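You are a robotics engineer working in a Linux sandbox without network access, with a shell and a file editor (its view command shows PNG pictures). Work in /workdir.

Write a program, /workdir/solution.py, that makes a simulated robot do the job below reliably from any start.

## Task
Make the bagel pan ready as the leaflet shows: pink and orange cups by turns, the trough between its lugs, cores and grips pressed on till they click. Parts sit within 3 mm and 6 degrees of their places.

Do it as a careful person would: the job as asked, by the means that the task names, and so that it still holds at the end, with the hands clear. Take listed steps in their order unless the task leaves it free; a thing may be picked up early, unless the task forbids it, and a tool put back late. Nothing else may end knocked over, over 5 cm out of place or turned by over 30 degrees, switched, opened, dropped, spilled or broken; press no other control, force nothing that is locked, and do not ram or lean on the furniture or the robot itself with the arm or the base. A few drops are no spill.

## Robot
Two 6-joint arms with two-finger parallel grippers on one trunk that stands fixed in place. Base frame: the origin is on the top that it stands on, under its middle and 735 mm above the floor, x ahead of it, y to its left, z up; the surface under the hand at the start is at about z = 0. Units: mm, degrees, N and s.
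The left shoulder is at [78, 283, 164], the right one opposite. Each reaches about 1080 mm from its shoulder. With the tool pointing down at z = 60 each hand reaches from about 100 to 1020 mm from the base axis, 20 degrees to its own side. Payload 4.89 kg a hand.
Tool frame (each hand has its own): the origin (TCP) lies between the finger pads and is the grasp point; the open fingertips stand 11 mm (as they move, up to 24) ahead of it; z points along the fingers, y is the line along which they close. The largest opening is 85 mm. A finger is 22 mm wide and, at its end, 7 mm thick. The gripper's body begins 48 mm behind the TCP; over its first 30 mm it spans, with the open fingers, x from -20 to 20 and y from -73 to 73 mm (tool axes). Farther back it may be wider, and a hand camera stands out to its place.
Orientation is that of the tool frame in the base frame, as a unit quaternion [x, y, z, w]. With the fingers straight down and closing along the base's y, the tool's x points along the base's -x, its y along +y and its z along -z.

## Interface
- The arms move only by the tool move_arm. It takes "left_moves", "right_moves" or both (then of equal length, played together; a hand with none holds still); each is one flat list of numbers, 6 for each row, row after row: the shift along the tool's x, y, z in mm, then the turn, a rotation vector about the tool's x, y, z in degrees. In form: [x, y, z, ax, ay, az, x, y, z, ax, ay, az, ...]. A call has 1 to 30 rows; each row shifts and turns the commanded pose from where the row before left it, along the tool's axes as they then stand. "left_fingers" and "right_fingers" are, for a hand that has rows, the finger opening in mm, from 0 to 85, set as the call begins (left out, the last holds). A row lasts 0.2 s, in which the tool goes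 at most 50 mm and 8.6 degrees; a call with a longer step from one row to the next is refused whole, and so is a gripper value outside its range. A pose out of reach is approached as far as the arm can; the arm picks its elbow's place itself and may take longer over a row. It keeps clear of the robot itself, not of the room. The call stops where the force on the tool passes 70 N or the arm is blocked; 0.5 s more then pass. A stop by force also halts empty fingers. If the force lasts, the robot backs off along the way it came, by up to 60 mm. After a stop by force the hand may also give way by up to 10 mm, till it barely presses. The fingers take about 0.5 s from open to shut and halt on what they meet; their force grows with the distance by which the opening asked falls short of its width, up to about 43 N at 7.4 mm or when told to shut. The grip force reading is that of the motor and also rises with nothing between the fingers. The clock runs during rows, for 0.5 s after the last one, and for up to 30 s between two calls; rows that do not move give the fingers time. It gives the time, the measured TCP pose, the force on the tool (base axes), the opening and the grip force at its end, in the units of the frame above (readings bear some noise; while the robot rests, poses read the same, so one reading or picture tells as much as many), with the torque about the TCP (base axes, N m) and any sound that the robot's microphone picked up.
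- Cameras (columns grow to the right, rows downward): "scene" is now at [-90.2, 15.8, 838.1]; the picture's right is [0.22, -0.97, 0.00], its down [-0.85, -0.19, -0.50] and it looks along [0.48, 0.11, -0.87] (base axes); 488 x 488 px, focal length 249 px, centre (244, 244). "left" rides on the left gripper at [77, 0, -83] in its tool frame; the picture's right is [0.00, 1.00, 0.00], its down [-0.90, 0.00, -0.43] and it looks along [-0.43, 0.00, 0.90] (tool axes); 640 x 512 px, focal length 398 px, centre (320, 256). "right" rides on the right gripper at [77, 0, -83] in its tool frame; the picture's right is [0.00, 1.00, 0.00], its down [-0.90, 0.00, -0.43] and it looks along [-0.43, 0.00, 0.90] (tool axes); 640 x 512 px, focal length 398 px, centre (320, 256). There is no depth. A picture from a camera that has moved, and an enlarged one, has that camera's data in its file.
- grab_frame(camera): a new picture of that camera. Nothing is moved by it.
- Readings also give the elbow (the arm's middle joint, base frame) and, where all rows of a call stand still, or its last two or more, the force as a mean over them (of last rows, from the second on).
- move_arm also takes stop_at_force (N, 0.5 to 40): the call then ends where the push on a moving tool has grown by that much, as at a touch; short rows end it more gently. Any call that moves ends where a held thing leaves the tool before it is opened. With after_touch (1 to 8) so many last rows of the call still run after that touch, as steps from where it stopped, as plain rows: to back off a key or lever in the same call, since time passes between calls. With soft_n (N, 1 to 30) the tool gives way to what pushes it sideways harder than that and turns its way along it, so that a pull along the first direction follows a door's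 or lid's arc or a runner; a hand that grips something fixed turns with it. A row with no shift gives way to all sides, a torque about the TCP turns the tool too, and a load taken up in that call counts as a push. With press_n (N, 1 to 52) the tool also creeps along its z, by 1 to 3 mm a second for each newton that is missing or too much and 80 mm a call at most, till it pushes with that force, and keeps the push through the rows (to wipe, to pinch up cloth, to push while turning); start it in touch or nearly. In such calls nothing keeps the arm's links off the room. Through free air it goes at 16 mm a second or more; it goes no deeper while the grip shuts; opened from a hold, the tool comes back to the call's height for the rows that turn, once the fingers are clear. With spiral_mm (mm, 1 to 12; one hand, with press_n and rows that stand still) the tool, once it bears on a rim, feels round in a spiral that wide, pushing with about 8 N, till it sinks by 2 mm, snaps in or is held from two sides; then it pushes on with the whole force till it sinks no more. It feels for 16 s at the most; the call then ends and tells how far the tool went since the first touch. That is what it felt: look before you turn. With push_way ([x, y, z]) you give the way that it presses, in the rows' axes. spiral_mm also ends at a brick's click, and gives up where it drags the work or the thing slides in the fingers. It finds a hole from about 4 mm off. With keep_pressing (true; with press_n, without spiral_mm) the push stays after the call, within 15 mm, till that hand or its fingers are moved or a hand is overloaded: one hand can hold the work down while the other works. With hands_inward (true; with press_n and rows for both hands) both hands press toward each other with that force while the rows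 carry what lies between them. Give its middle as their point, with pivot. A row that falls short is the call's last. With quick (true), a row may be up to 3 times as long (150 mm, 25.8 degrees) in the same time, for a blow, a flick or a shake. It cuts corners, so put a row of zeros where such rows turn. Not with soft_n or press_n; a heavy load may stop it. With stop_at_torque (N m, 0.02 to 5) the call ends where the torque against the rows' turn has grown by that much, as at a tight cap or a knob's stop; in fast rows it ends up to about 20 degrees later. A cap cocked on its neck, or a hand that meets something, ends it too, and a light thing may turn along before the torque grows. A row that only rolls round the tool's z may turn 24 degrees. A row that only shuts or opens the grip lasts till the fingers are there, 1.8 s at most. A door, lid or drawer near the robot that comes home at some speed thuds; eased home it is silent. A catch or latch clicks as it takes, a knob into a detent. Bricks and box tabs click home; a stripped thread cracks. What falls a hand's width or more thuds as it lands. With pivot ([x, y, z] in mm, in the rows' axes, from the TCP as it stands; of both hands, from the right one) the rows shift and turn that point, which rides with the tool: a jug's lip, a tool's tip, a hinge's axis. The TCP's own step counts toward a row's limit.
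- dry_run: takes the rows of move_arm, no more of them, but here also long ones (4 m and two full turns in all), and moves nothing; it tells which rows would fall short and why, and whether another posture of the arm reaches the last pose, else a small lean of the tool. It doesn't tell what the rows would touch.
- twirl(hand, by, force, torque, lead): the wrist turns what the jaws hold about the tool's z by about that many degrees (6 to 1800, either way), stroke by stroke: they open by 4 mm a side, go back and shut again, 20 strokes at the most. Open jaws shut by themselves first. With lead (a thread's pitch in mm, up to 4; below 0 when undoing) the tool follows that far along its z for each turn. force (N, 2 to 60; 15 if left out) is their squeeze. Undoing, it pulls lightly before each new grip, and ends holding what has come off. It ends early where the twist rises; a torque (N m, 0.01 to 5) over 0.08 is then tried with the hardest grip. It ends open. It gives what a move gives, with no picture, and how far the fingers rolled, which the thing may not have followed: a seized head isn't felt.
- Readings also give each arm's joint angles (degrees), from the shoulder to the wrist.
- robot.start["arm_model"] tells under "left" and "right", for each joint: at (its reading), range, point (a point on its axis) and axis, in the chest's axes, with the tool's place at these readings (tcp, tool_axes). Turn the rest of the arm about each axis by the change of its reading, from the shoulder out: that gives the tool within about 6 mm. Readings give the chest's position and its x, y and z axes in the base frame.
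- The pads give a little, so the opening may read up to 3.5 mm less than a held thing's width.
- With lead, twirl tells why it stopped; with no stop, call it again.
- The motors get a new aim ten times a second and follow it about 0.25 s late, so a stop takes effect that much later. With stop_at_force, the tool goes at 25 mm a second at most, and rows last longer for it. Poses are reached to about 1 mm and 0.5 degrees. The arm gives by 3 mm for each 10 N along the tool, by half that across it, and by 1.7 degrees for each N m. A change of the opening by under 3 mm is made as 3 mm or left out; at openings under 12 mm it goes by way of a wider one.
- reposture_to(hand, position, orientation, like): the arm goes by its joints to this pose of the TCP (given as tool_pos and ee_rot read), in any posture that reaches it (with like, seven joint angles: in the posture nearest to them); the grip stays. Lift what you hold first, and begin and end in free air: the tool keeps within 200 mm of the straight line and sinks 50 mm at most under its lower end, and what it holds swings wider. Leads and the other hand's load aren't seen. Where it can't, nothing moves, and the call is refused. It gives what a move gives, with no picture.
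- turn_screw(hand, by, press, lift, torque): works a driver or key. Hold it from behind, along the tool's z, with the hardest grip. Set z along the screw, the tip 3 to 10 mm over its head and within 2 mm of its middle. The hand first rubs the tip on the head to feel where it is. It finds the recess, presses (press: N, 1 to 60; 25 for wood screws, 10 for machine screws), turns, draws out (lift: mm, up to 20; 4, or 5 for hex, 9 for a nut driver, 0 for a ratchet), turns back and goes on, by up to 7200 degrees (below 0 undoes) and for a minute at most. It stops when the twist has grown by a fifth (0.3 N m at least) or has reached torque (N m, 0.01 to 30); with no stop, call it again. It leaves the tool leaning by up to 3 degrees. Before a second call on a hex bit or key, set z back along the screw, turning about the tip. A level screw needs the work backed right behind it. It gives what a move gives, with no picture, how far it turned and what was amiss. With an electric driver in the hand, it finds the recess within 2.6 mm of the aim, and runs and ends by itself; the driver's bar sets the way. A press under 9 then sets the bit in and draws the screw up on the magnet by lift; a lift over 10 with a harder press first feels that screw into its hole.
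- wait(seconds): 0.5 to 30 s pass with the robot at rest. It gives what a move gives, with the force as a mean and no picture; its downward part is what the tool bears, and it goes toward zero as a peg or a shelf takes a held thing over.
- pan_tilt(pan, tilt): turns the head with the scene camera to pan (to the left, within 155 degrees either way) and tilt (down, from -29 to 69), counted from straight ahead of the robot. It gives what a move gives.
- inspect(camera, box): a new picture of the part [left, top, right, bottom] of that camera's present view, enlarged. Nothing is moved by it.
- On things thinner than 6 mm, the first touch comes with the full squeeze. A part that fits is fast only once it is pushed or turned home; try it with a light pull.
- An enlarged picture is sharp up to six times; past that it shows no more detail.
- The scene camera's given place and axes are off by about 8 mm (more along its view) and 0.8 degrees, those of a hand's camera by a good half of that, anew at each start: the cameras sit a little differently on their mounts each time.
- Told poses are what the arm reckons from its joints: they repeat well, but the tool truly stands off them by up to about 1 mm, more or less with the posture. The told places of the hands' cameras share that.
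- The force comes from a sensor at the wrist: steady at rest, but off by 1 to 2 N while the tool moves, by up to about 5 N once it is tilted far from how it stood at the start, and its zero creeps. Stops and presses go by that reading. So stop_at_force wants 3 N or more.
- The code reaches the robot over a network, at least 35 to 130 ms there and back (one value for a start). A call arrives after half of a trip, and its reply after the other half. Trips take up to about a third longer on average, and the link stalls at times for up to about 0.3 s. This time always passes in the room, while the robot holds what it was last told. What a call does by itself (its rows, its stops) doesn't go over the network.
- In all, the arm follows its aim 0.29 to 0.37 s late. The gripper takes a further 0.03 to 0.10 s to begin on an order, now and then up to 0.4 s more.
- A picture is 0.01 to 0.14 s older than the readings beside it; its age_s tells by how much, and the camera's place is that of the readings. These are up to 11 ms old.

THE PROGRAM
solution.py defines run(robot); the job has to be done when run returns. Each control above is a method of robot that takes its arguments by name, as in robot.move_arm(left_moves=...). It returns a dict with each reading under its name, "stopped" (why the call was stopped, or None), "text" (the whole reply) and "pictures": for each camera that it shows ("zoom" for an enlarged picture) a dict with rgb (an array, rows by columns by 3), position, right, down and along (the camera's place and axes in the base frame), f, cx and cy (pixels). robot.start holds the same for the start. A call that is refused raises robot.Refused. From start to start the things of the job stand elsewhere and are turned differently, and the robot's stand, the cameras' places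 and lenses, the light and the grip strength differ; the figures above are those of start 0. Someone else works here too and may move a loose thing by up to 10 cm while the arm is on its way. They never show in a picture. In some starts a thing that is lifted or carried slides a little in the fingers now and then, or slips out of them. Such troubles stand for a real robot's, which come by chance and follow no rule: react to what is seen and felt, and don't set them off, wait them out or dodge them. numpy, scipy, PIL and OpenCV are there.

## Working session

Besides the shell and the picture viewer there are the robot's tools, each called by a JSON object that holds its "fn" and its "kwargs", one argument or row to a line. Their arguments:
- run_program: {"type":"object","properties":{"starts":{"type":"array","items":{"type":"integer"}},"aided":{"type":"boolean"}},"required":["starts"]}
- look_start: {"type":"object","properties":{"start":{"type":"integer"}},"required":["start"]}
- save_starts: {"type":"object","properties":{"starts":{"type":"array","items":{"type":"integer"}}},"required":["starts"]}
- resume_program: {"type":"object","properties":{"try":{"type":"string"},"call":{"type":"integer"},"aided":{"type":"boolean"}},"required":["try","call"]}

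Start 0 reads:
time_s: 0.0
left_tool_pos: [538.2, 347.7, 278.6]
left_ee_rot: [0.0, 1.0, 0.0, 0.0]
left_contact_force: [0.0, 0.0, 0.0]
left_torque: [0.0, 0.0, 0.0]
left_gripper_width: 85.3
left_gripper_force: 0.0
left_joint angles: [-7.5, -2.9, 0.0, 102.8, 100.0, 90.0, -7.5]
left_elbow: [40.2, 410.1, 588.1]
right_tool_pos: [547.9, -121.5, 295.1]
right_ee_rot: [0.0, 1.0, 0.001, 0.001]
right_contact_force: [0.0, 0.0, 0.0]
right_torque: [0.0, 0.0, 0.0]
right_gripper_width: 85.3
right_gripper_force: 0.0
right_joint angles: [17.9, 9.0, 0.0, 87.9, 96.9, 90.0, 17.9]
right_elbow: [120.9, -393.0, 583.9]
chest position: [0.0, -0.1, 163.8]
chest axes: [[1.0, 0.0004, 0.0], [-0.0004, 1.0, 0.0], [0.0, 0.0, 1.0]]
head pan, tilt: [12.8, 60.3]
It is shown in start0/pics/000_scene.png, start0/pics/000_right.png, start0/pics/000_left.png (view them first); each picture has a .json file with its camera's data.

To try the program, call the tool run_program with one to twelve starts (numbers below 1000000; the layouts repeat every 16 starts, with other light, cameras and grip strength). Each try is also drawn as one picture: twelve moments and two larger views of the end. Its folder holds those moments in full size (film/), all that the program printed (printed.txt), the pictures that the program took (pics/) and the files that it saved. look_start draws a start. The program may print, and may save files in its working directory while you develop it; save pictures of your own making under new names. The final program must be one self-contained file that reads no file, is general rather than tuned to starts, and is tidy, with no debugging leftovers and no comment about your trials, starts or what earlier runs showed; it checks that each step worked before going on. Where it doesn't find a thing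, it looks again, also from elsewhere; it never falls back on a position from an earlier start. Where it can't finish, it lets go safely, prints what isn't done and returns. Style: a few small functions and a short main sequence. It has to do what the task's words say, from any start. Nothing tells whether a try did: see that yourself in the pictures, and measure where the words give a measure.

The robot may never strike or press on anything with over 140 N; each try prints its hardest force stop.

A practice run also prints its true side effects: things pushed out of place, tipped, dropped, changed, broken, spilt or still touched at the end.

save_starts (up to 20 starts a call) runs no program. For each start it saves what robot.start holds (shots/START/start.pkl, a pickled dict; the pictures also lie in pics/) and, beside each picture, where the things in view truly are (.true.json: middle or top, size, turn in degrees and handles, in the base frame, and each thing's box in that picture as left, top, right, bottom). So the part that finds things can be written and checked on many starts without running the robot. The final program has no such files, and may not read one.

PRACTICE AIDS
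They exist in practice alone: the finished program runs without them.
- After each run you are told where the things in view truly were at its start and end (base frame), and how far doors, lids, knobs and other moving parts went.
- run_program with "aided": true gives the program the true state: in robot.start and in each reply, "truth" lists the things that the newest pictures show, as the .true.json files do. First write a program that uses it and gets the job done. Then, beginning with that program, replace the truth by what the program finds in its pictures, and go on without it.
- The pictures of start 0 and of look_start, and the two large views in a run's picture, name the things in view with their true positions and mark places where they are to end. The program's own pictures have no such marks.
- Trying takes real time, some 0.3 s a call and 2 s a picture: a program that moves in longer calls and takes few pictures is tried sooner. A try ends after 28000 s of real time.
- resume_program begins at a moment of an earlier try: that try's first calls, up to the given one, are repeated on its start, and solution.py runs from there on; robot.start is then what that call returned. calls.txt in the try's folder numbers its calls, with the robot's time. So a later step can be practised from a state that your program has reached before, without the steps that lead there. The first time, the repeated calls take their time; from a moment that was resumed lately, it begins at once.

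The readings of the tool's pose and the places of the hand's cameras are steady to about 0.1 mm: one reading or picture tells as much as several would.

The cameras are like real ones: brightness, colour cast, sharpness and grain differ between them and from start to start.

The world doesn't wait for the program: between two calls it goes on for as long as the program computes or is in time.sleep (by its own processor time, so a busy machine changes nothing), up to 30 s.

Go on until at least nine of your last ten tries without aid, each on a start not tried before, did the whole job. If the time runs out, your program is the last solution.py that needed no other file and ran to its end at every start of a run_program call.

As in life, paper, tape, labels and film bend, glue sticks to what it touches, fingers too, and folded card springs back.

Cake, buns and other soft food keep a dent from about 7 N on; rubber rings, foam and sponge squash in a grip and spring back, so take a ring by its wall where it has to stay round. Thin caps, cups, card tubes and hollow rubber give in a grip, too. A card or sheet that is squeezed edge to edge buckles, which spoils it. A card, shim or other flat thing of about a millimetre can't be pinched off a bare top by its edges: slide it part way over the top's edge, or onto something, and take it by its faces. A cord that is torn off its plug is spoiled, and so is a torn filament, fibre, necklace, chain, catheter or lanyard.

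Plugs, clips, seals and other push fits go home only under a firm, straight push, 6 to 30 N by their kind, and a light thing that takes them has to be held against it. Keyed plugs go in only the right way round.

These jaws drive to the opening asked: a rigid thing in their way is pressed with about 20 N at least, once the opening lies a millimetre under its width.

```bash
cd /workdir; ls -laR . | head -50; cat start0/pics/*.json; nproc; free -g
```

```text
.:
total 16
drwxr-xr-x  4 agent agent 4096 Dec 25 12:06 .
drwxr-xr-x 22 root  root  4096 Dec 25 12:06 ..
drwxr-xr-x  2 agent agent 4096 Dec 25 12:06 pics
drwxr-xr-x  3 agent agent 4096 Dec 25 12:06 start0

./pics:
total 8
drwxr-xr-x 2 agent agent 4096 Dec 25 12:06 .
drwxr-xr-x 4 agent agent 4096 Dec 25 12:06 ..

./start0:
total 12
drwxr-xr-x 3 agent agent 4096 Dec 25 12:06 .
drwxr-xr-x 4 agent agent 4096 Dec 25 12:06 ..
drwxr-xr-x 2 agent agent 4096 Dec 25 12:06 pics

./start0/pics:
total 1236
drwxr-xr-x 2 agent agent   4096 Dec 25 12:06 .
drwxr-xr-x 3 agent agent   4096 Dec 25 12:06 ..
-rw-r--r-- 1 agent agent    194 Jan  1  1970 000_left.json
-rw-r--r-- 1 agent agent 472058 Jan  1  1970 000_left.png
-rw-r--r-- 1 agent agent    191 Jan  1  1970 000_right.json
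-rw-r--r-- 1 agent agent 383791 Jan  1  1970 000_right.png
-rw-r--r-- 1 agent agent    192 Jan  1  1970 000_scene.json
-rw-r--r-- 1 agent agent 382164 Jan  1  1970 000_scene.png
{"position": [461.4, 347.9, 361.4], "right": [0.0003, 1.0, -0.0003], "down": [0.9026, -0.0002, 0.4306], "along": [0.4306, -0.0004, -0.9026], "f": 397.7, "cx": 320.0, "cy": 256.0, "age_s": 0.033}{"position": [471.4, -122.4, 378.0], "right": [0.0002, 1.0, 0.0017], "down": [0.902, -0.0009, 0.4318], "along": [0.4318, 0.0014, -0.902], "f": 397.7, "cx": 320.0, "cy": 256.0, "age_s": 0.041}{"position": [-90.2, 15.8, 838.1], "right": [0.2224, -0.975, 0.0], "down": [-0.8466, -0.1931, -0.496], "along": [0.4836, 0.1103, -0.8683], "f": 249.3, "cx": 244.0, "cy": 244.0, "age_s": 0.036}2
               total        used        free      shared  buff/cache   available
Mem:               3           0           3           0           0           3
Swap:              0           0           0
```

View /workdir/start0/pics/000_scene.png

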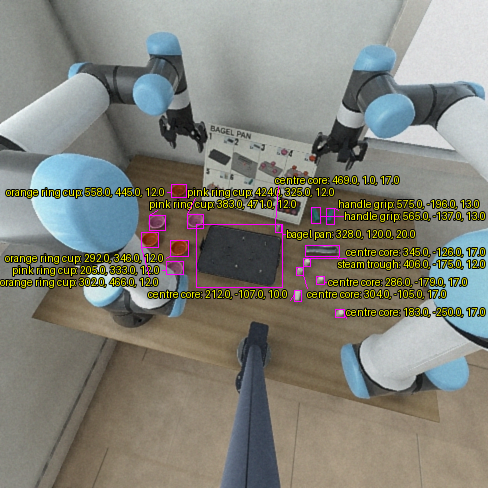

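View /workdir/start0/pics/000_right.png

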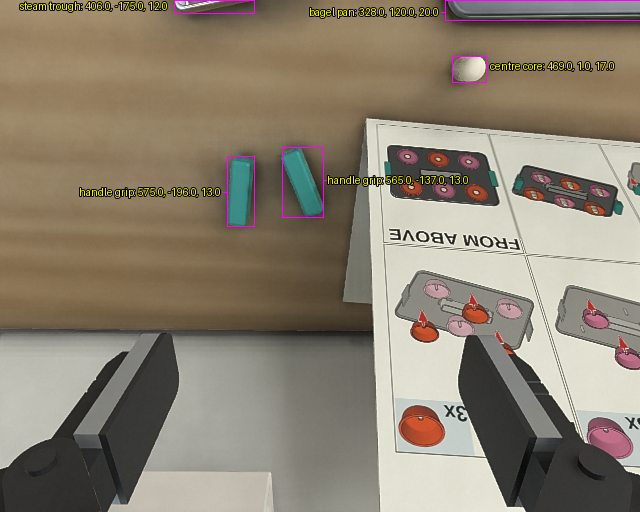

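View /workdir/start0/pics/000_left.png

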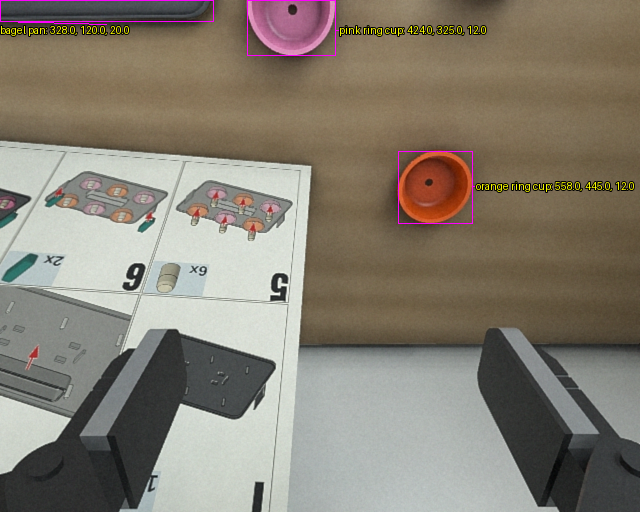

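{"fn": "save_starts", "kwargs": {
  "starts": [0,1,2,3,4,5,6,7,8,9,10,11,12,13,14,15]
}}

```text
shots/0: start.pkl, pics/000_scene.true.json, pics/000_right.true.json, pics/000_left.true.json
shots/1: start.pkl, pics/000_scene.true.json, pics/000_right.true.json, pics/000_left.true.json
shots/2: start.pkl, pics/000_scene.true.json, pics/000_right.true.json, pics/000_left.true.json
shots/3: start.pkl, pics/000_scene.true.json, pics/000_right.true.json, pics/000_left.true.json
shots/4: start.pkl, pics/000_scene.true.json, pics/000_right.true.json, pics/000_left.true.json
shots/5: start.pkl, pics/000_scene.true.json, pics/000_right.true.json, pics/000_left.true.json
shots/6: start.pkl, pics/000_scene.true.json, pics/000_right.true.json, pics/000_left.true.json
shots/7: start.pkl, pics/000_scene.true.json, pics/000_right.true.json, pics/000_left.true.json
shots/8: start.pkl, pics/000_scene.true.json, pics/000_right.true.json, pics/000_left.true.json
shots/9: start.pkl, pics/000_scene.true.json, pics/000_right.true.json, pics/000_left.true.json
shots/10: start.pkl, pics/000_scene.true.json, pics/000_right.true.json, pics/000_left.true.json
shots/11: start.pkl, pics/000_scene.true.json, pics/000_right.true.json, pics/000_left.true.json
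shots/12: start.pkl, pics/000_scene.true.json, pics/000_right.true.json, pics/000_left.true.json
shots/13: start.pkl, pics/000_scene.true.json, pics/000_right.true.json, pics/000_left.true.json
shots/14: start.pkl, pics/000_scene.true.json, pics/000_right.true.json, pics/000_left.true.json
shots/15: start.pkl, pics/000_scene.true.json, pics/000_right.true.json, pics/000_left.true.json
```

```bash
cd /workdir; ls -la shots/0 shots/0/pics; cat shots/0/pics/000_scene.true.json; python3 -c "
import pickle
d=pickle.load(open('shots/0/start.pkl','rb'))
for k,v in d.items():
    if k!='pictures': print(k,':',v)
print({k:{a:(b if a!='rgb' else b.shape) for a,b in v.items()} for k,v in d['pictures'].items()})
"; python3 -c "import cv2, scipy, numpy; print(cv2.__version__, scipy.__version__, numpy.__version__)"; pip list 2>/dev/null
```

```text
shots/0:
total 2636
drwxr-xr-x  3 agent agent    4096 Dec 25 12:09 .
drwxr-xr-x 18 agent agent    4096 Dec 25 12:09 ..
drwxr-xr-x  2 agent agent    4096 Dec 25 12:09 pics
-rw-r--r--  1 agent agent 2685248 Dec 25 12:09 start.pkl

shots/0/pics:
total 1288
drwxr-xr-x 2 agent agent   4096 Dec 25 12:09 .
drwxr-xr-x 3 agent agent   4096 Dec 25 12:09 ..
-rw-r--r-- 1 agent agent    194 Jan  1  1970 000_left.json
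-rw-r--r-- 1 agent agent 499502 Jan  1  1970 000_left.png
-rw-r--r-- 1 agent agent   2327 Jan  1  1970 000_left.true.json
-rw-r--r-- 1 agent agent    191 Jan  1  1970 000_right.json
-rw-r--r-- 1 agent agent 394914 Jan  1  1970 000_right.png
-rw-r--r-- 1 agent agent   2385 Jan  1  1970 000_right.true.json
-rw-r--r-- 1 agent agent    192 Jan  1  1970 000_scene.json
-rw-r--r-- 1 agent agent 385726 Jan  1  1970 000_scene.png
-rw-r--r-- 1 agent agent   2712 Jan  1  1970 000_scene.true.json
{"time_s": 0.0, "things": [{"name": "bagel pan", "centre": [328.0, 120.0, 20.0], "size": [296.0, 208.0, 40.0], "yaw": -89.0, "tilt": 0, "foot_top_z": [0.0, 40.0], "box": [196, 224, 282, 287]}, {"name": "pink ring cup", "centre": [205.0, 333.0, 12.0], "size": [63.0, 61.0, 24.0], "yaw": -88.0, "tilt": 0, "foot_top_z": [0.0, 24.0], "box": [166, 261, 183, 274]}, {"name": "orange ring cup", "centre": [292.0, 346.0, 12.0], "size": [63.0, 61.0, 24.0], "yaw": 108.0, "tilt": 0, "foot_top_z": [0.0, 24.0], "box": [170, 240, 188, 256]}, {"name": "pink ring cup", "centre": [383.0, 471.0, 12.0], "size": [63.0, 61.0, 24.0], "yaw": -90.0, "tilt": 0, "foot_top_z": [0.0, 24.0], "box": [149, 215, 165, 230]}, {"name": "orange ring cup", "centre": [302.0, 466.0, 12.0], "size": [63.0, 61.0, 24.0], "yaw": 92.0, "tilt": 0, "foot_top_z": [0.0, 24.0], "box": [141, 232, 158, 247]}, {"name": "pink ring cup", "centre": [424.0, 325.0, 12.0], "size": [63.0, 61.0, 24.0], "yaw": -93.0, "tilt": 0, "foot_top_z": [0.0, 24.0], "box": [187, 214, 203, 228]}, {"name": "orange ring cup", "centre": [558.0, 445.0, 12.0], "size": [63.0, 61.0, 24.0], "yaw": -92.0, "tilt": 0, "foot_top_z": [0.0, 24.0], "box": [171, 184, 186, 197]}, {"name": "steam trough", "centre": [406.0, -175.0, 12.0], "size": [120.0, 28.0, 24.0], "yaw": -80.0, "tilt":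 0, "foot_top_z": [0.0, 24.0], "box": [305, 245, 339, 256]}, {"name": "centre core", "centre": [304.0, -105.0, 17.0], "size": [19.0, 19.0, 34.0], "yaw": -119.0, "tilt": 0, "foot_top_z": [0.0, 34.0], "box": [296, 267, 303, 275]}, {"name": "centre core", "centre": [212.0, -107.0, 10.0], "size": [19.0, 19.0, 34.0], "yaw": 176.0, "tilt": 90, "foot_top_z": [0.0, 19.0], "box": [294, 290, 301, 301]}, {"name": "centre core", "centre": [183.0, -250.0, 17.0], "size": [19.0, 19.0, 34.0], "yaw": -112.0, "tilt": 0, "foot_top_z": [0.0, 34.0], "box": [335, 309, 344, 317]}, {"name": "centre core", "centre": [469.0, 1.0, 17.0], "size": [19.0, 19.0, 34.0], "yaw": -114.0, "tilt": 0, "foot_top_z": [0.0, 34.0], "box": [275, 224, 281, 232]}, {"name": "centre core", "centre": [286.0, -179.0, 17.0], "size": [19.0, 19.0, 34.0], "yaw": -68.0, "tilt": 0, "foot_top_z": [0.0, 34.0], "box": [316, 276, 324, 284]}, {"name": "centre core", "centre": [345.0, -126.0, 17.0], "size": [19.0, 19.0, 34.0], "yaw": -87.0, "tilt": 0, "foot_top_z": [0.0, 34.0], "box": [303, 258, 310, 266]}, {"name": "handle grip", "centre": [565.0, -137.0, 13.0], "size": [18.0, 62.0, 26.0], "yaw": -69.0, "tilt": 0, "foot_top_z": [0.0, 26.0], "box": [311, 207, 320, 223]}, {"name": "handle grip", "centre": [575.0, -196.0, 13.0], "size": [18.0, 62.0, 26.0], "yaw": -99.0, "tilt": 0, "foot_top_z": [0.0, 26.0], "box": [326, 208, 334, 224]}]}stopped : None
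text : time_s: 0.0
left_tool_pos: [538.2, 347.7, 278.6]
left_ee_rot: [0.0, 1.0, 0.0, 0.0]
left_contact_force: [0.0, 0.0, 0.0]
left_torque: [0.0, 0.0, 0.0]
left_gripper_width: 85.3
left_gripper_force: 0.0
left_joint angles: [-7.5, -2.9, 0.0, 102.8, 100.0, 90.0, -7.5]
left_elbow: [40.2, 410.1, 588.1]
right_tool_pos: [547.9, -121.5, 295.1]
right_ee_rot: [0.0, 1.0, 0.001, 0.001]
right_contact_force: [0.0, 0.0, 0.0]
right_torque: [0.0, 0.0, 0.0]
right_gripper_width: 85.3
right_gripper_force: 0.0
right_joint angles: [17.9, 9.0, 0.0, 87.9, 96.9, 90.0, 17.9]
right_elbow: [120.9, -393.0, 583.9]
chest position: [0.0, -0.1, 163.8]
chest axes: [[1.0, 0.0004, 0.0], [-0.0004, 1.0, 0.0], [0.0, 0.0, 1.0]]
head pan, tilt: [12.8, 60.3]
time_s : 0.0
left_tool_pos : [538.2, 347.7, 278.6]
left_ee_rot : [0.0, 1.0, 0.0, 0.0]
left_contact_force : [0.0, 0.0, 0.0]
left_torque : [0.0, 0.0, 0.0]
left_gripper_width : 85.3
left_gripper_force : 0.0
left_joint angles : [-7.5, -2.9, 0.0, 102.8, 100.0, 90.0, -7.5]
left_elbow : [40.2, 410.1, 588.1]
right_tool_pos : [547.9, -121.5, 295.1]
right_ee_rot : [0.0, 1.0, 0.001, 0.001]
right_contact_force : [0.0, 0.0, 0.0]
right_torque : [0.0, 0.0, 0.0]
right_gripper_width : 85.3
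right_gripper_force : 0.0
right_joint angles : [17.9, 9.0, 0.0, 87.9, 96.9, 90.0, 17.9]
right_elbow : [120.9, -393.0, 583.9]
chest position : [0.0, -0.1, 163.8]
chest axes : [[1.0, 0.0004, 0.0], [-0.0004, 1.0, 0.0], [0.0, 0.0, 1.0]]
head pan, tilt : [12.8, 60.3]
arm_model : {'left': {'at': [-7.5, -2.88, 0.0, 102.85, 99.99, 89.96, -7.53], 'range': [[-170.0, 170.0], [-95.0, 112.0], [0.0, 0.0], [2.0, 164.0], [-66.0, 273.0], [-170.0, 170.0], [-175.0, 175.0]], 'point': [[60.0, 420.0, 0.0], [78.0, 283.2, 0.0], [78.0, 283.2, 0.0], [39.8, 410.3, 424.5], [422.5, 460.6, 356.6], [439.1, 334.7, 356.6], [538.3, 347.7, 256.7]], 'axis': [[0.0, 0.0, -1.0], [-0.1305, 0.9915, 0.0], [0.0, 0.0, 0.0], [-0.1305, 0.9915, 0.0], [0.1305, -0.9915, 0.0], [0.9915, 0.1305, 0.0004], [-0.0005, 0.0007, 1.0]], 'slides': [False, False, False, False, False, False, False], 'tcp': [538.4, 347.6, 114.6], 'tool_axes': [[-1.0, 0.0006, -0.0005], [0.0006, 1.0, -0.0007], [0.0005, -0.0007, -1.0]]}, 'right': {'at': [17.89, 8.96, 0.0, 87.88, 96.94, 89.96, 17.91], 'range': [[-170.0, 170.0], [-95.0, 112.0], [0.0, 0.0], [2.0, 164.0], [-66.0, 273.0], [-170.0, 170.0], [-175.0, 175.0]], 'point': [[60.0, -420.0, 0.0], [17.6, -288.7, 0.0], [17.6, -288.7, 0.0], [120.8, -393.0, 419.9], [491.2, -273.4, 373.1], [452.2, -152.6, 373.1], [547.5, -121.7, 273.3]], 'axis': [[0.0, 0.0, 1.0], [-0.3072, 0.9516, 0.0], [0.0, 0.0, 0.0], [-0.3072, 0.9516, 0.0], [0.3072, -0.9516, 0.0], [-0.9516, -0.3072, -0.0017], [0.0014, 0.0012, -1.0]], 'slides': [False, False, False, False, False, False, False], 'tcp': [547.7, -121.6, 131.3], 'tool_axes': [[-1.0, 0.0003, -0.0014], [0.0003, 1.0, 0.0012], [0.0014, 0.0012, -1.0]]}}
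{'scene': {'position': array([-90.2,  15.8, 838.1]), 'right': array([ 0.2224, -0.975 ,  0.    ]), 'down': array([-0.8466, -0.1931, -0.496 ]), 'along': array([ 0.4836,  0.1103, -0.8683]), 'f': 249.3, 'cx': 244.0, 'cy': 244.0, 'age_s': 0.036, 'rgb': (488, 488, 3)}, 'right': {'position': array([ 471.4, -122.4,  378. ]), 'right': array([2.0e-04, 1.0e+00, 1.7e-03]), 'down': array([ 9.020e-01, -9.000e-04,  4.318e-01]), 'along': array([ 0.4318,  0.0014, -0.902 ]), 'f': 397.7, 'cx': 320.0, 'cy': 256.0, 'age_s': 0.041, 'rgb': (512, 640, 3)}, 'left': {'position': array([461.4, 347.9, 361.4]), 'right': array([ 3.e-04,  1.e+00, -3.e-04]), 'down': array([ 9.026e-01, -2.000e-04,  4.306e-01]), 'along': array([ 4.306e-01, -4.000e-04, -9.026e-01]), 'f': 397.7, 'cx': 320.0, 'cy': 256.0, 'age_s': 0.033, 'rgb': (512, 640, 3)}}
4.12.0 1.16.1 2.3.5
```

```bash
cd /workdir; cat > show_truth.py <<'E'
import json,sys,pickle
for s in range(16):
    d=pickle.load(open(f'shots/{s}/start.pkl','rb'))
    th={}
    for c in ['scene','left','right']:
        for t in json.load(open(f'shots/{s}/pics/000_{c}.true.json'))['things']:
            th[(t['name'],tuple(t['centre']))]=t
    print('---',s,d['left_tool_pos'],d['right_tool_pos'],d['head pan, tilt'],d['chest position'])
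    for t in th.values():
        print('  ',t['name'],t['centre'],t['size'],t['yaw'],t['tilt'],t['foot_top_z'], {k:v for k,v in t.items() if k not in('name','centre','size','yaw','tilt','foot_top_z','box')} or '')
E
python3 show_truth.py | head -150
python3 -c "
from PIL import Image
W=Image.new('RGB',(488*4,488*4))
for s in range(16):
    W.paste(Image.open(f'shots/{s}/pics/000_scene.png'),((s%4)*488,(s//4)*488))
W.save('pics/all_scene.png')
"
```

```text
--- 0 [538.2, 347.7, 278.6] [547.9, -121.5, 295.1] [12.8, 60.3] [0.0, -0.1, 163.8]
   bagel pan [328.0, 120.0, 20.0] [296.0, 208.0, 40.0] -89.0 0 [0.0, 40.0] 
   pink ring cup [205.0, 333.0, 12.0] [63.0, 61.0, 24.0] -88.0 0 [0.0, 24.0] 
   orange ring cup [292.0, 346.0, 12.0] [63.0, 61.0, 24.0] 108.0 0 [0.0, 24.0] 
   pink ring cup [383.0, 471.0, 12.0] [63.0, 61.0, 24.0] -90.0 0 [0.0, 24.0] 
   orange ring cup [302.0, 466.0, 12.0] [63.0, 61.0, 24.0] 92.0 0 [0.0, 24.0] 
   pink ring cup [424.0, 325.0, 12.0] [63.0, 61.0, 24.0] -93.0 0 [0.0, 24.0] 
   orange ring cup [558.0, 445.0, 12.0] [63.0, 61.0, 24.0] -92.0 0 [0.0, 24.0] 
   steam trough [406.0, -175.0, 12.0] [120.0, 28.0, 24.0] -80.0 0 [0.0, 24.0] 
   centre core [304.0, -105.0, 17.0] [19.0, 19.0, 34.0] -119.0 0 [0.0, 34.0] 
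   centre core [212.0, -107.0, 10.0] [19.0, 19.0, 34.0] 176.0 90 [0.0, 19.0] 
   centre core [183.0, -250.0, 17.0] [19.0, 19.0, 34.0] -112.0 0 [0.0, 34.0] 
   centre core [469.0, 1.0, 17.0] [19.0, 19.0, 34.0] -114.0 0 [0.0, 34.0] 
   centre core [286.0, -179.0, 17.0] [19.0, 19.0, 34.0] -68.0 0 [0.0, 34.0] 
   centre core [345.0, -126.0, 17.0] [19.0, 19.0, 34.0] -87.0 0 [0.0, 34.0] 
   handle grip [565.0, -137.0, 13.0] [18.0, 62.0, 26.0] -69.0 0 [0.0, 26.0] 
   handle grip [575.0, -196.0, 13.0] [18.0, 62.0, 26.0] -99.0 0 [0.0, 26.0] 
--- 1 [549.7, 112.3, 265.7] [490.5, -271.9, 322.9] [-3.3, 63.4] [0.2, 0.0, 163.9]
   bagel pan [327.0, -31.0, 20.0] [296.0, 208.0, 40.0] -85.0 0 [0.0, 40.0] 
   pink ring cup [221.0, 185.0, 12.0] [63.0, 61.0, 24.0] -72.0 0 [0.0, 24.0] 
   orange ring cup [351.0, 175.0, 12.0] [63.0, 61.0, 24.0] -87.0 0 [0.0, 24.0] 
   pink ring cup [410.0, 286.0, 12.0] [63.0, 61.0, 24.0] 9.0 0 [0.0, 24.0] 
   orange ring cup [223.0, 305.0, 12.0] [63.0, 61.0, 24.0] -104.0 0 [0.0, 24.0] 
   pink ring cup [443.0, 179.0, 12.0] [63.0, 61.0, 24.0] -79.0 0 [0.0, 24.0] 
   orange ring cup [550.0, 300.0, 12.0] [63.0, 61.0, 24.0] -171.0 0 [0.0, 24.0] 
   steam trough [426.0, -295.0, 12.0] [120.0, 28.0, 24.0] -82.0 0 [0.0, 24.0] 
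   centre core [215.0, -313.0, 10.0] [19.0, 19.0, 34.0] -34.0 90 [0.0, 19.0] 
   centre core [265.0, -380.0, 10.0] [19.0, 19.0, 34.0] -5.0 90 [0.0, 19.0] 
   centre core [324.0, -316.0, 17.0] [19.0, 19.0, 34.0] -103.0 0 [0.0, 34.0] 
   handle grip [500.0, -290.0, 13.0] [18.0, 62.0, 26.0] -84.0 0 [0.0, 26.0] 
   handle grip [534.0, -353.0, 9.0] [18.0, 62.0, 26.0] 58.0 90 [0.0, 18.0] 
   leaflet [624.0, -39.0, 133.0] [420.0, 193.0, 265.0] -95.0 0 [0.0, 265.0] 
--- 2 [624.7, 337.6, 273.2] [573.3, -280.8, 265.6] [-0.8, 64.9] [0.0, -0.1, 164.1]
   bagel pan [235.0, 30.0, 20.0] [296.0, 208.0, 40.0] 12.0 0 [0.0, 40.0] 
   pink ring cup [180.0, 229.0, 12.0] [63.0, 61.0, 24.0] -83.0 0 [0.0, 24.0] 
   orange ring cup [328.0, 239.0, 12.0] [63.0, 61.0, 24.0] -94.0 0 [0.0, 24.0] 
   pink ring cup [358.0, 345.0, 12.0] [63.0, 61.0, 24.0] -87.0 0 [0.0, 24.0] 
   orange ring cup [241.0, 367.0, 12.0] [63.0, 61.0, 24.0] -101.0 0 [0.0, 24.0] 
   pink ring cup [437.0, 224.0, 12.0] [63.0, 61.0, 24.0] -85.0 0 [0.0, 24.0] 
   orange ring cup [525.0, 277.0, 12.0] [63.0, 61.0, 24.0] -104.0 0 [0.0, 24.0] 
   steam trough [379.0, -269.0, 12.0] [120.0, 28.0, 24.0] -90.0 0 [0.0, 24.0] 
   handle grip [440.0, -208.0, 9.0] [18.0, 62.0, 26.0] 161.0 90 [0.0, 18.0] 
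   handle grip [536.0, -299.0, 13.0] [18.0, 62.0, 26.0] -91.0 0 [0.0, 26.0] 
   leaflet [588.0, 0.0, 133.0] [420.0, 193.0, 265.0] -90.0 0 [0.0, 265.0] 
--- 3 [491.9, 270.2, 295.1] [508.8, -235.6, 310.9] [-4.8, 65.0] [0.1, -0.3, 164.0]
   bagel pan [238.0, 3.0, 20.0] [296.0, 208.0, 40.0] -88.0 0 [0.0, 40.0] 
   pink ring cup [57.0, 247.0, 12.0] [63.0, 61.0, 24.0] -102.0 0 [0.0, 24.0] 
   orange ring cup [175.0, 230.0, 12.0] [63.0, 61.0, 24.0] 22.0 0 [0.0, 24.0] 
   pink ring cup [250.0, 325.0, 12.0] [63.0, 61.0, 24.0] -99.0 0 [0.0, 24.0] 
   orange ring cup [153.0, 329.0, 12.0] [63.0, 61.0, 24.0] -85.0 0 [0.0, 24.0] 
   pink ring cup [318.0, 221.0, 12.0] [63.0, 61.0, 24.0] -100.0 0 [0.0, 24.0] 
   orange ring cup [376.0, 344.0, 12.0] [63.0, 61.0, 24.0] -101.0 0 [0.0, 24.0] 
   steam trough [264.0, -281.0, 12.0] [120.0, 28.0, 24.0] -97.0 0 [0.0, 24.0] 
   centre core [-4.0, -84.0, 10.0] [19.0, 19.0, 34.0] 80.0 90 [0.0, 19.0] 
   centre core [41.0, -167.0, 10.0] [19.0, 19.0, 34.0] 170.0 90 [0.0, 19.0] 
   centre core [100.0, -231.0, 17.0] [19.0, 19.0, 34.0] -129.0 0 [0.0, 34.0] 
   centre core [148.0, -262.0, 17.0] [19.0, 19.0, 34.0] -102.0 0 [0.0, 34.0] 
   handle grip [268.0, -181.0, 13.0] [18.0, 62.0, 26.0] -106.0 0 [0.0, 26.0] 
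   handle grip [442.0, -213.0, 13.0] [18.0, 62.0, 26.0] -58.0 0 [0.0, 26.0] 
   leaflet [469.0, 42.0, 133.0] [420.0, 193.0, 265.0] -90.0 0 [0.0, 265.0] 
--- 4 [562.5, 267.3, 284.6] [540.4, -152.2, 332.3] [2.6, 59.8] [0.1, 0.2, 163.8]
   bagel pan [322.0, 64.0, 20.0] [296.0, 208.0, 40.0] -80.0 0 [0.0, 40.0] 
   pink ring cup [249.0, 292.0, 12.0] [63.0, 61.0, 24.0] -89.0 0 [0.0, 24.0] 
   orange ring cup [341.0, 288.0, 12.0] [63.0, 61.0, 24.0] -83.0 0 [0.0, 24.0] 
   pink ring cup [398.0, 390.0, 12.0] [63.0, 61.0, 24.0] -90.0 0 [0.0, 24.0] 
   orange ring cup [240.0, 388.0, 12.0] [63.0, 61.0, 24.0] -102.0 0 [0.0, 24.0] 
   pink ring cup [458.0, 286.0, 12.0] [63.0, 61.0, 24.0] -99.0 0 [0.0, 24.0] 
   orange ring cup [567.0, 386.0, 12.0] [63.0, 61.0, 24.0] -94.0 0 [0.0, 24.0] 
   steam trough [416.0, -225.0, 12.0] [120.0, 28.0, 24.0] -96.0 0 [0.0, 24.0] 
   centre core [361.0, -128.0, 10.0] [19.0, 19.0, 34.0] 8.0 90 [0.0, 19.0] 
   centre core [476.0, -178.0, 17.0] [19.0, 19.0, 34.0] -91.0 0 [0.0, 34.0] 
   handle grip [589.0, -175.0, 13.0] [18.0, 62.0, 26.0] -115.0 0 [0.0, 26.0] 
   handle grip [488.0, -280.0, 13.0] [18.0, 62.0, 26.0] -63.0 0 [0.0, 26.0] 
   leaflet [610.0, 79.0, 133.0] [420.0, 193.0, 265.0] -89.0 0 [0.0, 265.0] 
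--- 5 [555.4, 79.3, 253.1] [620.6, -399.5, 307.6] [-4.3, 66.8] [-0.2, -0.0, 163.9]
   bagel pan [277.0, -45.0, 20.0] [296.0, 208.0, 40.0] -86.0 0 [0.0, 40.0] 
   pink ring cup [198.0, 170.0, 12.0] [63.0, 61.0, 24.0] -63.0 0 [0.0, 24.0] 
   orange ring cup [334.0, 187.0, 12.0] [63.0, 61.0, 24.0] -101.0 0 [0.0, 24.0] 
   pink ring cup [354.0, 304.0, 12.0] [63.0, 61.0, 24.0] -72.0 0 [0.0, 24.0] 
   orange ring cup [257.0, 305.0, 12.0] [63.0, 61.0, 24.0] -115.0 0 [0.0, 24.0] 
   pink ring cup [425.0, 184.0, 12.0] [63.0, 61.0, 24.0] 73.0 0 [0.0, 24.0] 
   orange ring cup [453.0, 291.0, 12.0] [63.0, 61.0, 24.0] -71.0 0 [0.0, 24.0] 
   steam trough [366.0, -366.0, 12.0] [120.0, 28.0, 24.0] -72.0 0 [0.0, 24.0] 
   centre core [264.0, -279.0, 17.0] [19.0, 19.0, 34.0] -77.0 0 [0.0, 34.0] 
   centre core [352.0, -253.0, 10.0] [19.0, 19.0, 34.0] 76.0 90 [0.0, 19.0] 
   centre core [283.0, -335.0, 17.0] [19.0, 19.0, 34.0] -107.0 0 [0.0, 34.0] 
   handle grip [479.0, -296.0, 13.0] [18.0, 62.0, 26.0] -96.0 0 [0.0, 26.0] 
   handle grip [479.0, -363.0, 13.0] [18.0, 62.0, 26.0] -116.0 0 [0.0, 26.0] 
   leaflet [592.0, -27.0, 133.0] [420.0, 193.0, 265.0] -90.0 0 [0.0, 265.0] 
--- 6 [610.3, 338.9, 284.6] [546.9, -125.1, 268.6] [7.2, 64.1] [0.1, -0.1, 164.2]
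   bagel pan [364.0, 105.0, 20.0] [296.0, 208.0, 40.0] -80.0 0 [0.0, 40.0] 
   orange ring cup [313.0, 338.0, 12.0] [63.0, 61.0, 24.0] -90.0 0 [0.0, 24.0] 
   pink ring cup [394.0, 427.0, 12.0] [63.0, 61.0, 24.0] -89.0 0 [0.0, 24.0] 
   pink ring cup [480.0, 322.0, 12.0] [63.0, 61.0, 24.0] -97.0 0 [0.0, 24.0] 
   orange ring cup [498.0, 418.0, 12.0] [63.0, 61.0, 24.0] -116.0 0 [0.0, 24.0] 
   steam trough [420.0, -151.0, 12.0] [120.0, 28.0, 24.0] -72.0 0 [0.0, 24.0] 
   centre core [170.0, 1.0, 10.0] [19.0, 19.0, 34.0] -70.0 90 [0.0, 19.0] 
   centre core [223.0, -174.0, 10.0] [19.0, 19.0, 34.0] 97.0 90 [0.0, 19.0] 
   centre core [303.0, -198.0, 17.0] [19.0, 19.0, 34.0] -76.0 0 [0.0, 34.0] 
   centre core [292.0, -130.0, 17.0] [19.0, 19.0, 34.0] -77.0 0 [0.0, 34.0] 
   centre core [353.0, -178.0, 17.0] [19.0, 19.0, 34.0] -119.0 0 [0.0, 34.0] 
   centre core [427.0, -255.0, 17.0] [19.0, 19.0, 34.0] -129.0 0 [0.0, 34.0] 
   handle grip [502.0, -169.0, 13.0] [18.0, 62.0, 26.0] -94.0 0 [0.0, 26.0] 
   handle grip [527.0, -253.0, 13.0] [18.0, 62.0, 26.0] -88.0 0 [0.0, 26.0] 
   leaflet [635.0, 144.0, 133.0] [420.0, 193.0, 265.0] -90.0 0 [0.0, 265.0] 
--- 7 [498.3, 257.0, 340.6] [543.9, -138.7, 309.4] [11.2, 66.4] [-0.1, -0.0, 164.0]
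   bagel pan [394.0, 45.0, 20.0] [296.0, 208.0, 40.0] -87.0 0 [0.0, 40.0] 
   pink ring cup [277.0, 254.0, 12.0] [63.0, 61.0, 24.0] -95.0 0 [0.0, 24.0] 
   orange ring cup [364.0, 274.0, 12.0] [63.0, 61.0, 24.0] -90.0 0 [0.0, 24.0] 
   pink ring cup [395.0, 422.0, 12.0] [63.0, 61.0, 24.0] -81.0 0 [0.0, 24.0] 
   orange ring cup [176.0, 314.0, 12.0] [63.0, 61.0, 24.0] -70.0 0 [0.0, 24.0] 
   pink ring cup [460.0, 268.0, 12.0] [63.0, 61.0, 24.0] -84.0 0 [0.0, 24.0] 
   orange ring cup [485.0, 405.0, 12.0] [63.0, 61.0, 24.0] -99.0 0 [0.0, 24.0] 
   steam trough [415.0, -208.0, 12.0] [120.0, 28.0, 24.0] -83.0 0 [0.0, 24.0] 
   centre core [248.0, -244.0, 17.0] [19.0, 19.0, 34.0] -69.0 0 [0.0, 34.0] 
   centre core [373.0, -356.0, 10.0] [19.0, 19.0, 34.0] 82.0 90 [0.0, 19.0] 
   centre core [292.0, -297.0, 10.0] [19.0, 19.0, 34.0] -13.0 90 [0.0, 19.0] 
   handle grip [572.0, -194.0, 9.0] [18.0, 62.0, 26.0] -13.0 90 [0.0, 18.0] 
   handle grip [457.0, -318.0, 13.0] [18.0, 62.0, 26.0] -84.0 0 [0.0, 26.0] 
   leaflet [619.0, 92.0, 133.0] [420.0, 193.0, 265.0] -90.0 0 [0.0, 265.0] 
--- 8 [594.2, 169.0, 336.7] [534.8, -297.7, 311.2] [-4.4, 65.4] [0.1, 0.0, 164.0]
   bagel pan [341.0, 11.0, 20.0] [296.0, 208.0, 40.0] 90.0 0 [0.0, 40.0] 
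   pink ring cup [213.0, 252.0, 12.0] [63.0, 61.0, 24.0] -69.0 0 [0.0, 24.0] 
   orange ring cup [373.0, 233.0, 12.0] [63.0, 61.0, 24.0] -106.0 0 [0.0, 24.0] 
   pink ring cup [401.0, 325.0, 12.0] [63.0, 61.0, 24.0] -92.0 0 [0.0, 24.0] 
   orange ring cup [230.0, 351.0, 12.0] [63.0, 61.0, 24.0] -95.0 0 [0.0, 24.0] 
   pink ring cup [497.0, 188.0, 12.0] [63.0, 61.0, 24.0] -91.0 0 [0.0, 24.0] 
   orange ring cup [600.0, 314.0, 12.0] [63.0, 61.0, 24.0] -56.0 0 [0.0, 24.0] 
   steam trough [429.0, -300.0, 12.0] [120.0, 28.0, 24.0] -82.0 0 [0.0, 24.0] 
   centre core [282.0, -219.0, 10.0] [19.0, 19.0, 34.0] 42.0 90 [0.0, 19.0] 
   handle grip [463.0, -181.0, 13.0] [18.0, 62.0, 26.0] -103.0 0 [0.0, 26.0] 
   handle grip [523.0, -263.0, 9.0] [18.0, 62.0, 26.0] 170.0 90 [0.0, 18.0] 
   leaflet [644.0, 7.0, 133.0] [420.0, 193.0, 265.0] -89.0 0 [0.0, 265.0] 
--- 9 [486.0, 345.5, 268.2] [473.9, -30.2, 292.4] [9.7, 64.2] [-0.1, -0.1, 164.0]
   bagel pan [274.0, 105.0, 20.0] [296.0, 208.0, 40.0] -81.0 0 [0.0, 40.0] 
   pink ring cup [216.0, 322.0, 12.0] [63.0, 61.0, 24.0] -96.0 0 [0.0, 24.0] 
   orange ring cup [315.0, 325.0, 12.0] [63.0, 61.0, 24.0] -97.0 0 [0.0, 24.0] 
   pink ring cup [344.0, 444.0, 12.0] [63.0, 61.0, 24.0] -75.0 0 [0.0, 24.0] 
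   orange ring cup [228.0, 460.0, 12.0] [63.0, 61.0, 24.0] 179.0 0 [0.0, 24.0] 
   pink ring cup [407.0, 328.0, 12.0] [63.0, 61.0, 24.0] -29.0 0 [0.0, 24.0] 
   orange ring cup [448.0, 456.0, 12.0] [63.0, 61.0, 24.0] -84.0 0 [0.0, 24.0] 
   steam trough [384.0, -210.0, 12.0] [120.0, 28.0, 24.0] -96.0 0 [0.0, 24.0] 
   centre core [242.0, -223.0, 10.0] [19.0, 19.0, 34.0] 103.0 90 [0.0, 19.0] 
   centre core [297.0, -291.0, 10.0] [19.0, 19.0, 34.0] 128.0 90 [0.0, 19.0] 
   handle grip [447.0, -76.0, 9.0] [18.0, 62.0, 26.0] -16.0 90 [0.0, 18.0] 
   handle grip [556.0, -133.0, 13.0] [18.0, 62.0, 26.0] -106.0 0 [0.0, 26.0] 
   leaflet [595.0, 177.0, 133.0] [420.0, 193.0, 265.0] -89.0 0 [0.0, 265.0] 
--- 10 [658.4, 316.3, 293.8] [655.1, -300.8, 255.0] [8.6, 54.5] [-0.1, 0.1, 163.9]
   bagel pan [326.0, 51.0, 20.0] [296.0, 208.0, 40.0] -118.0 0 [0.0, 40.0] 
   pink ring cup [240.0, 281.0, 12.0] [63.0, 61.0, 24.0] -89.0 0 [0.0, 24.0] Exception ignored on flushing sys.stdout:
BrokenPipeError: [Errno 32] Broken pipe
```

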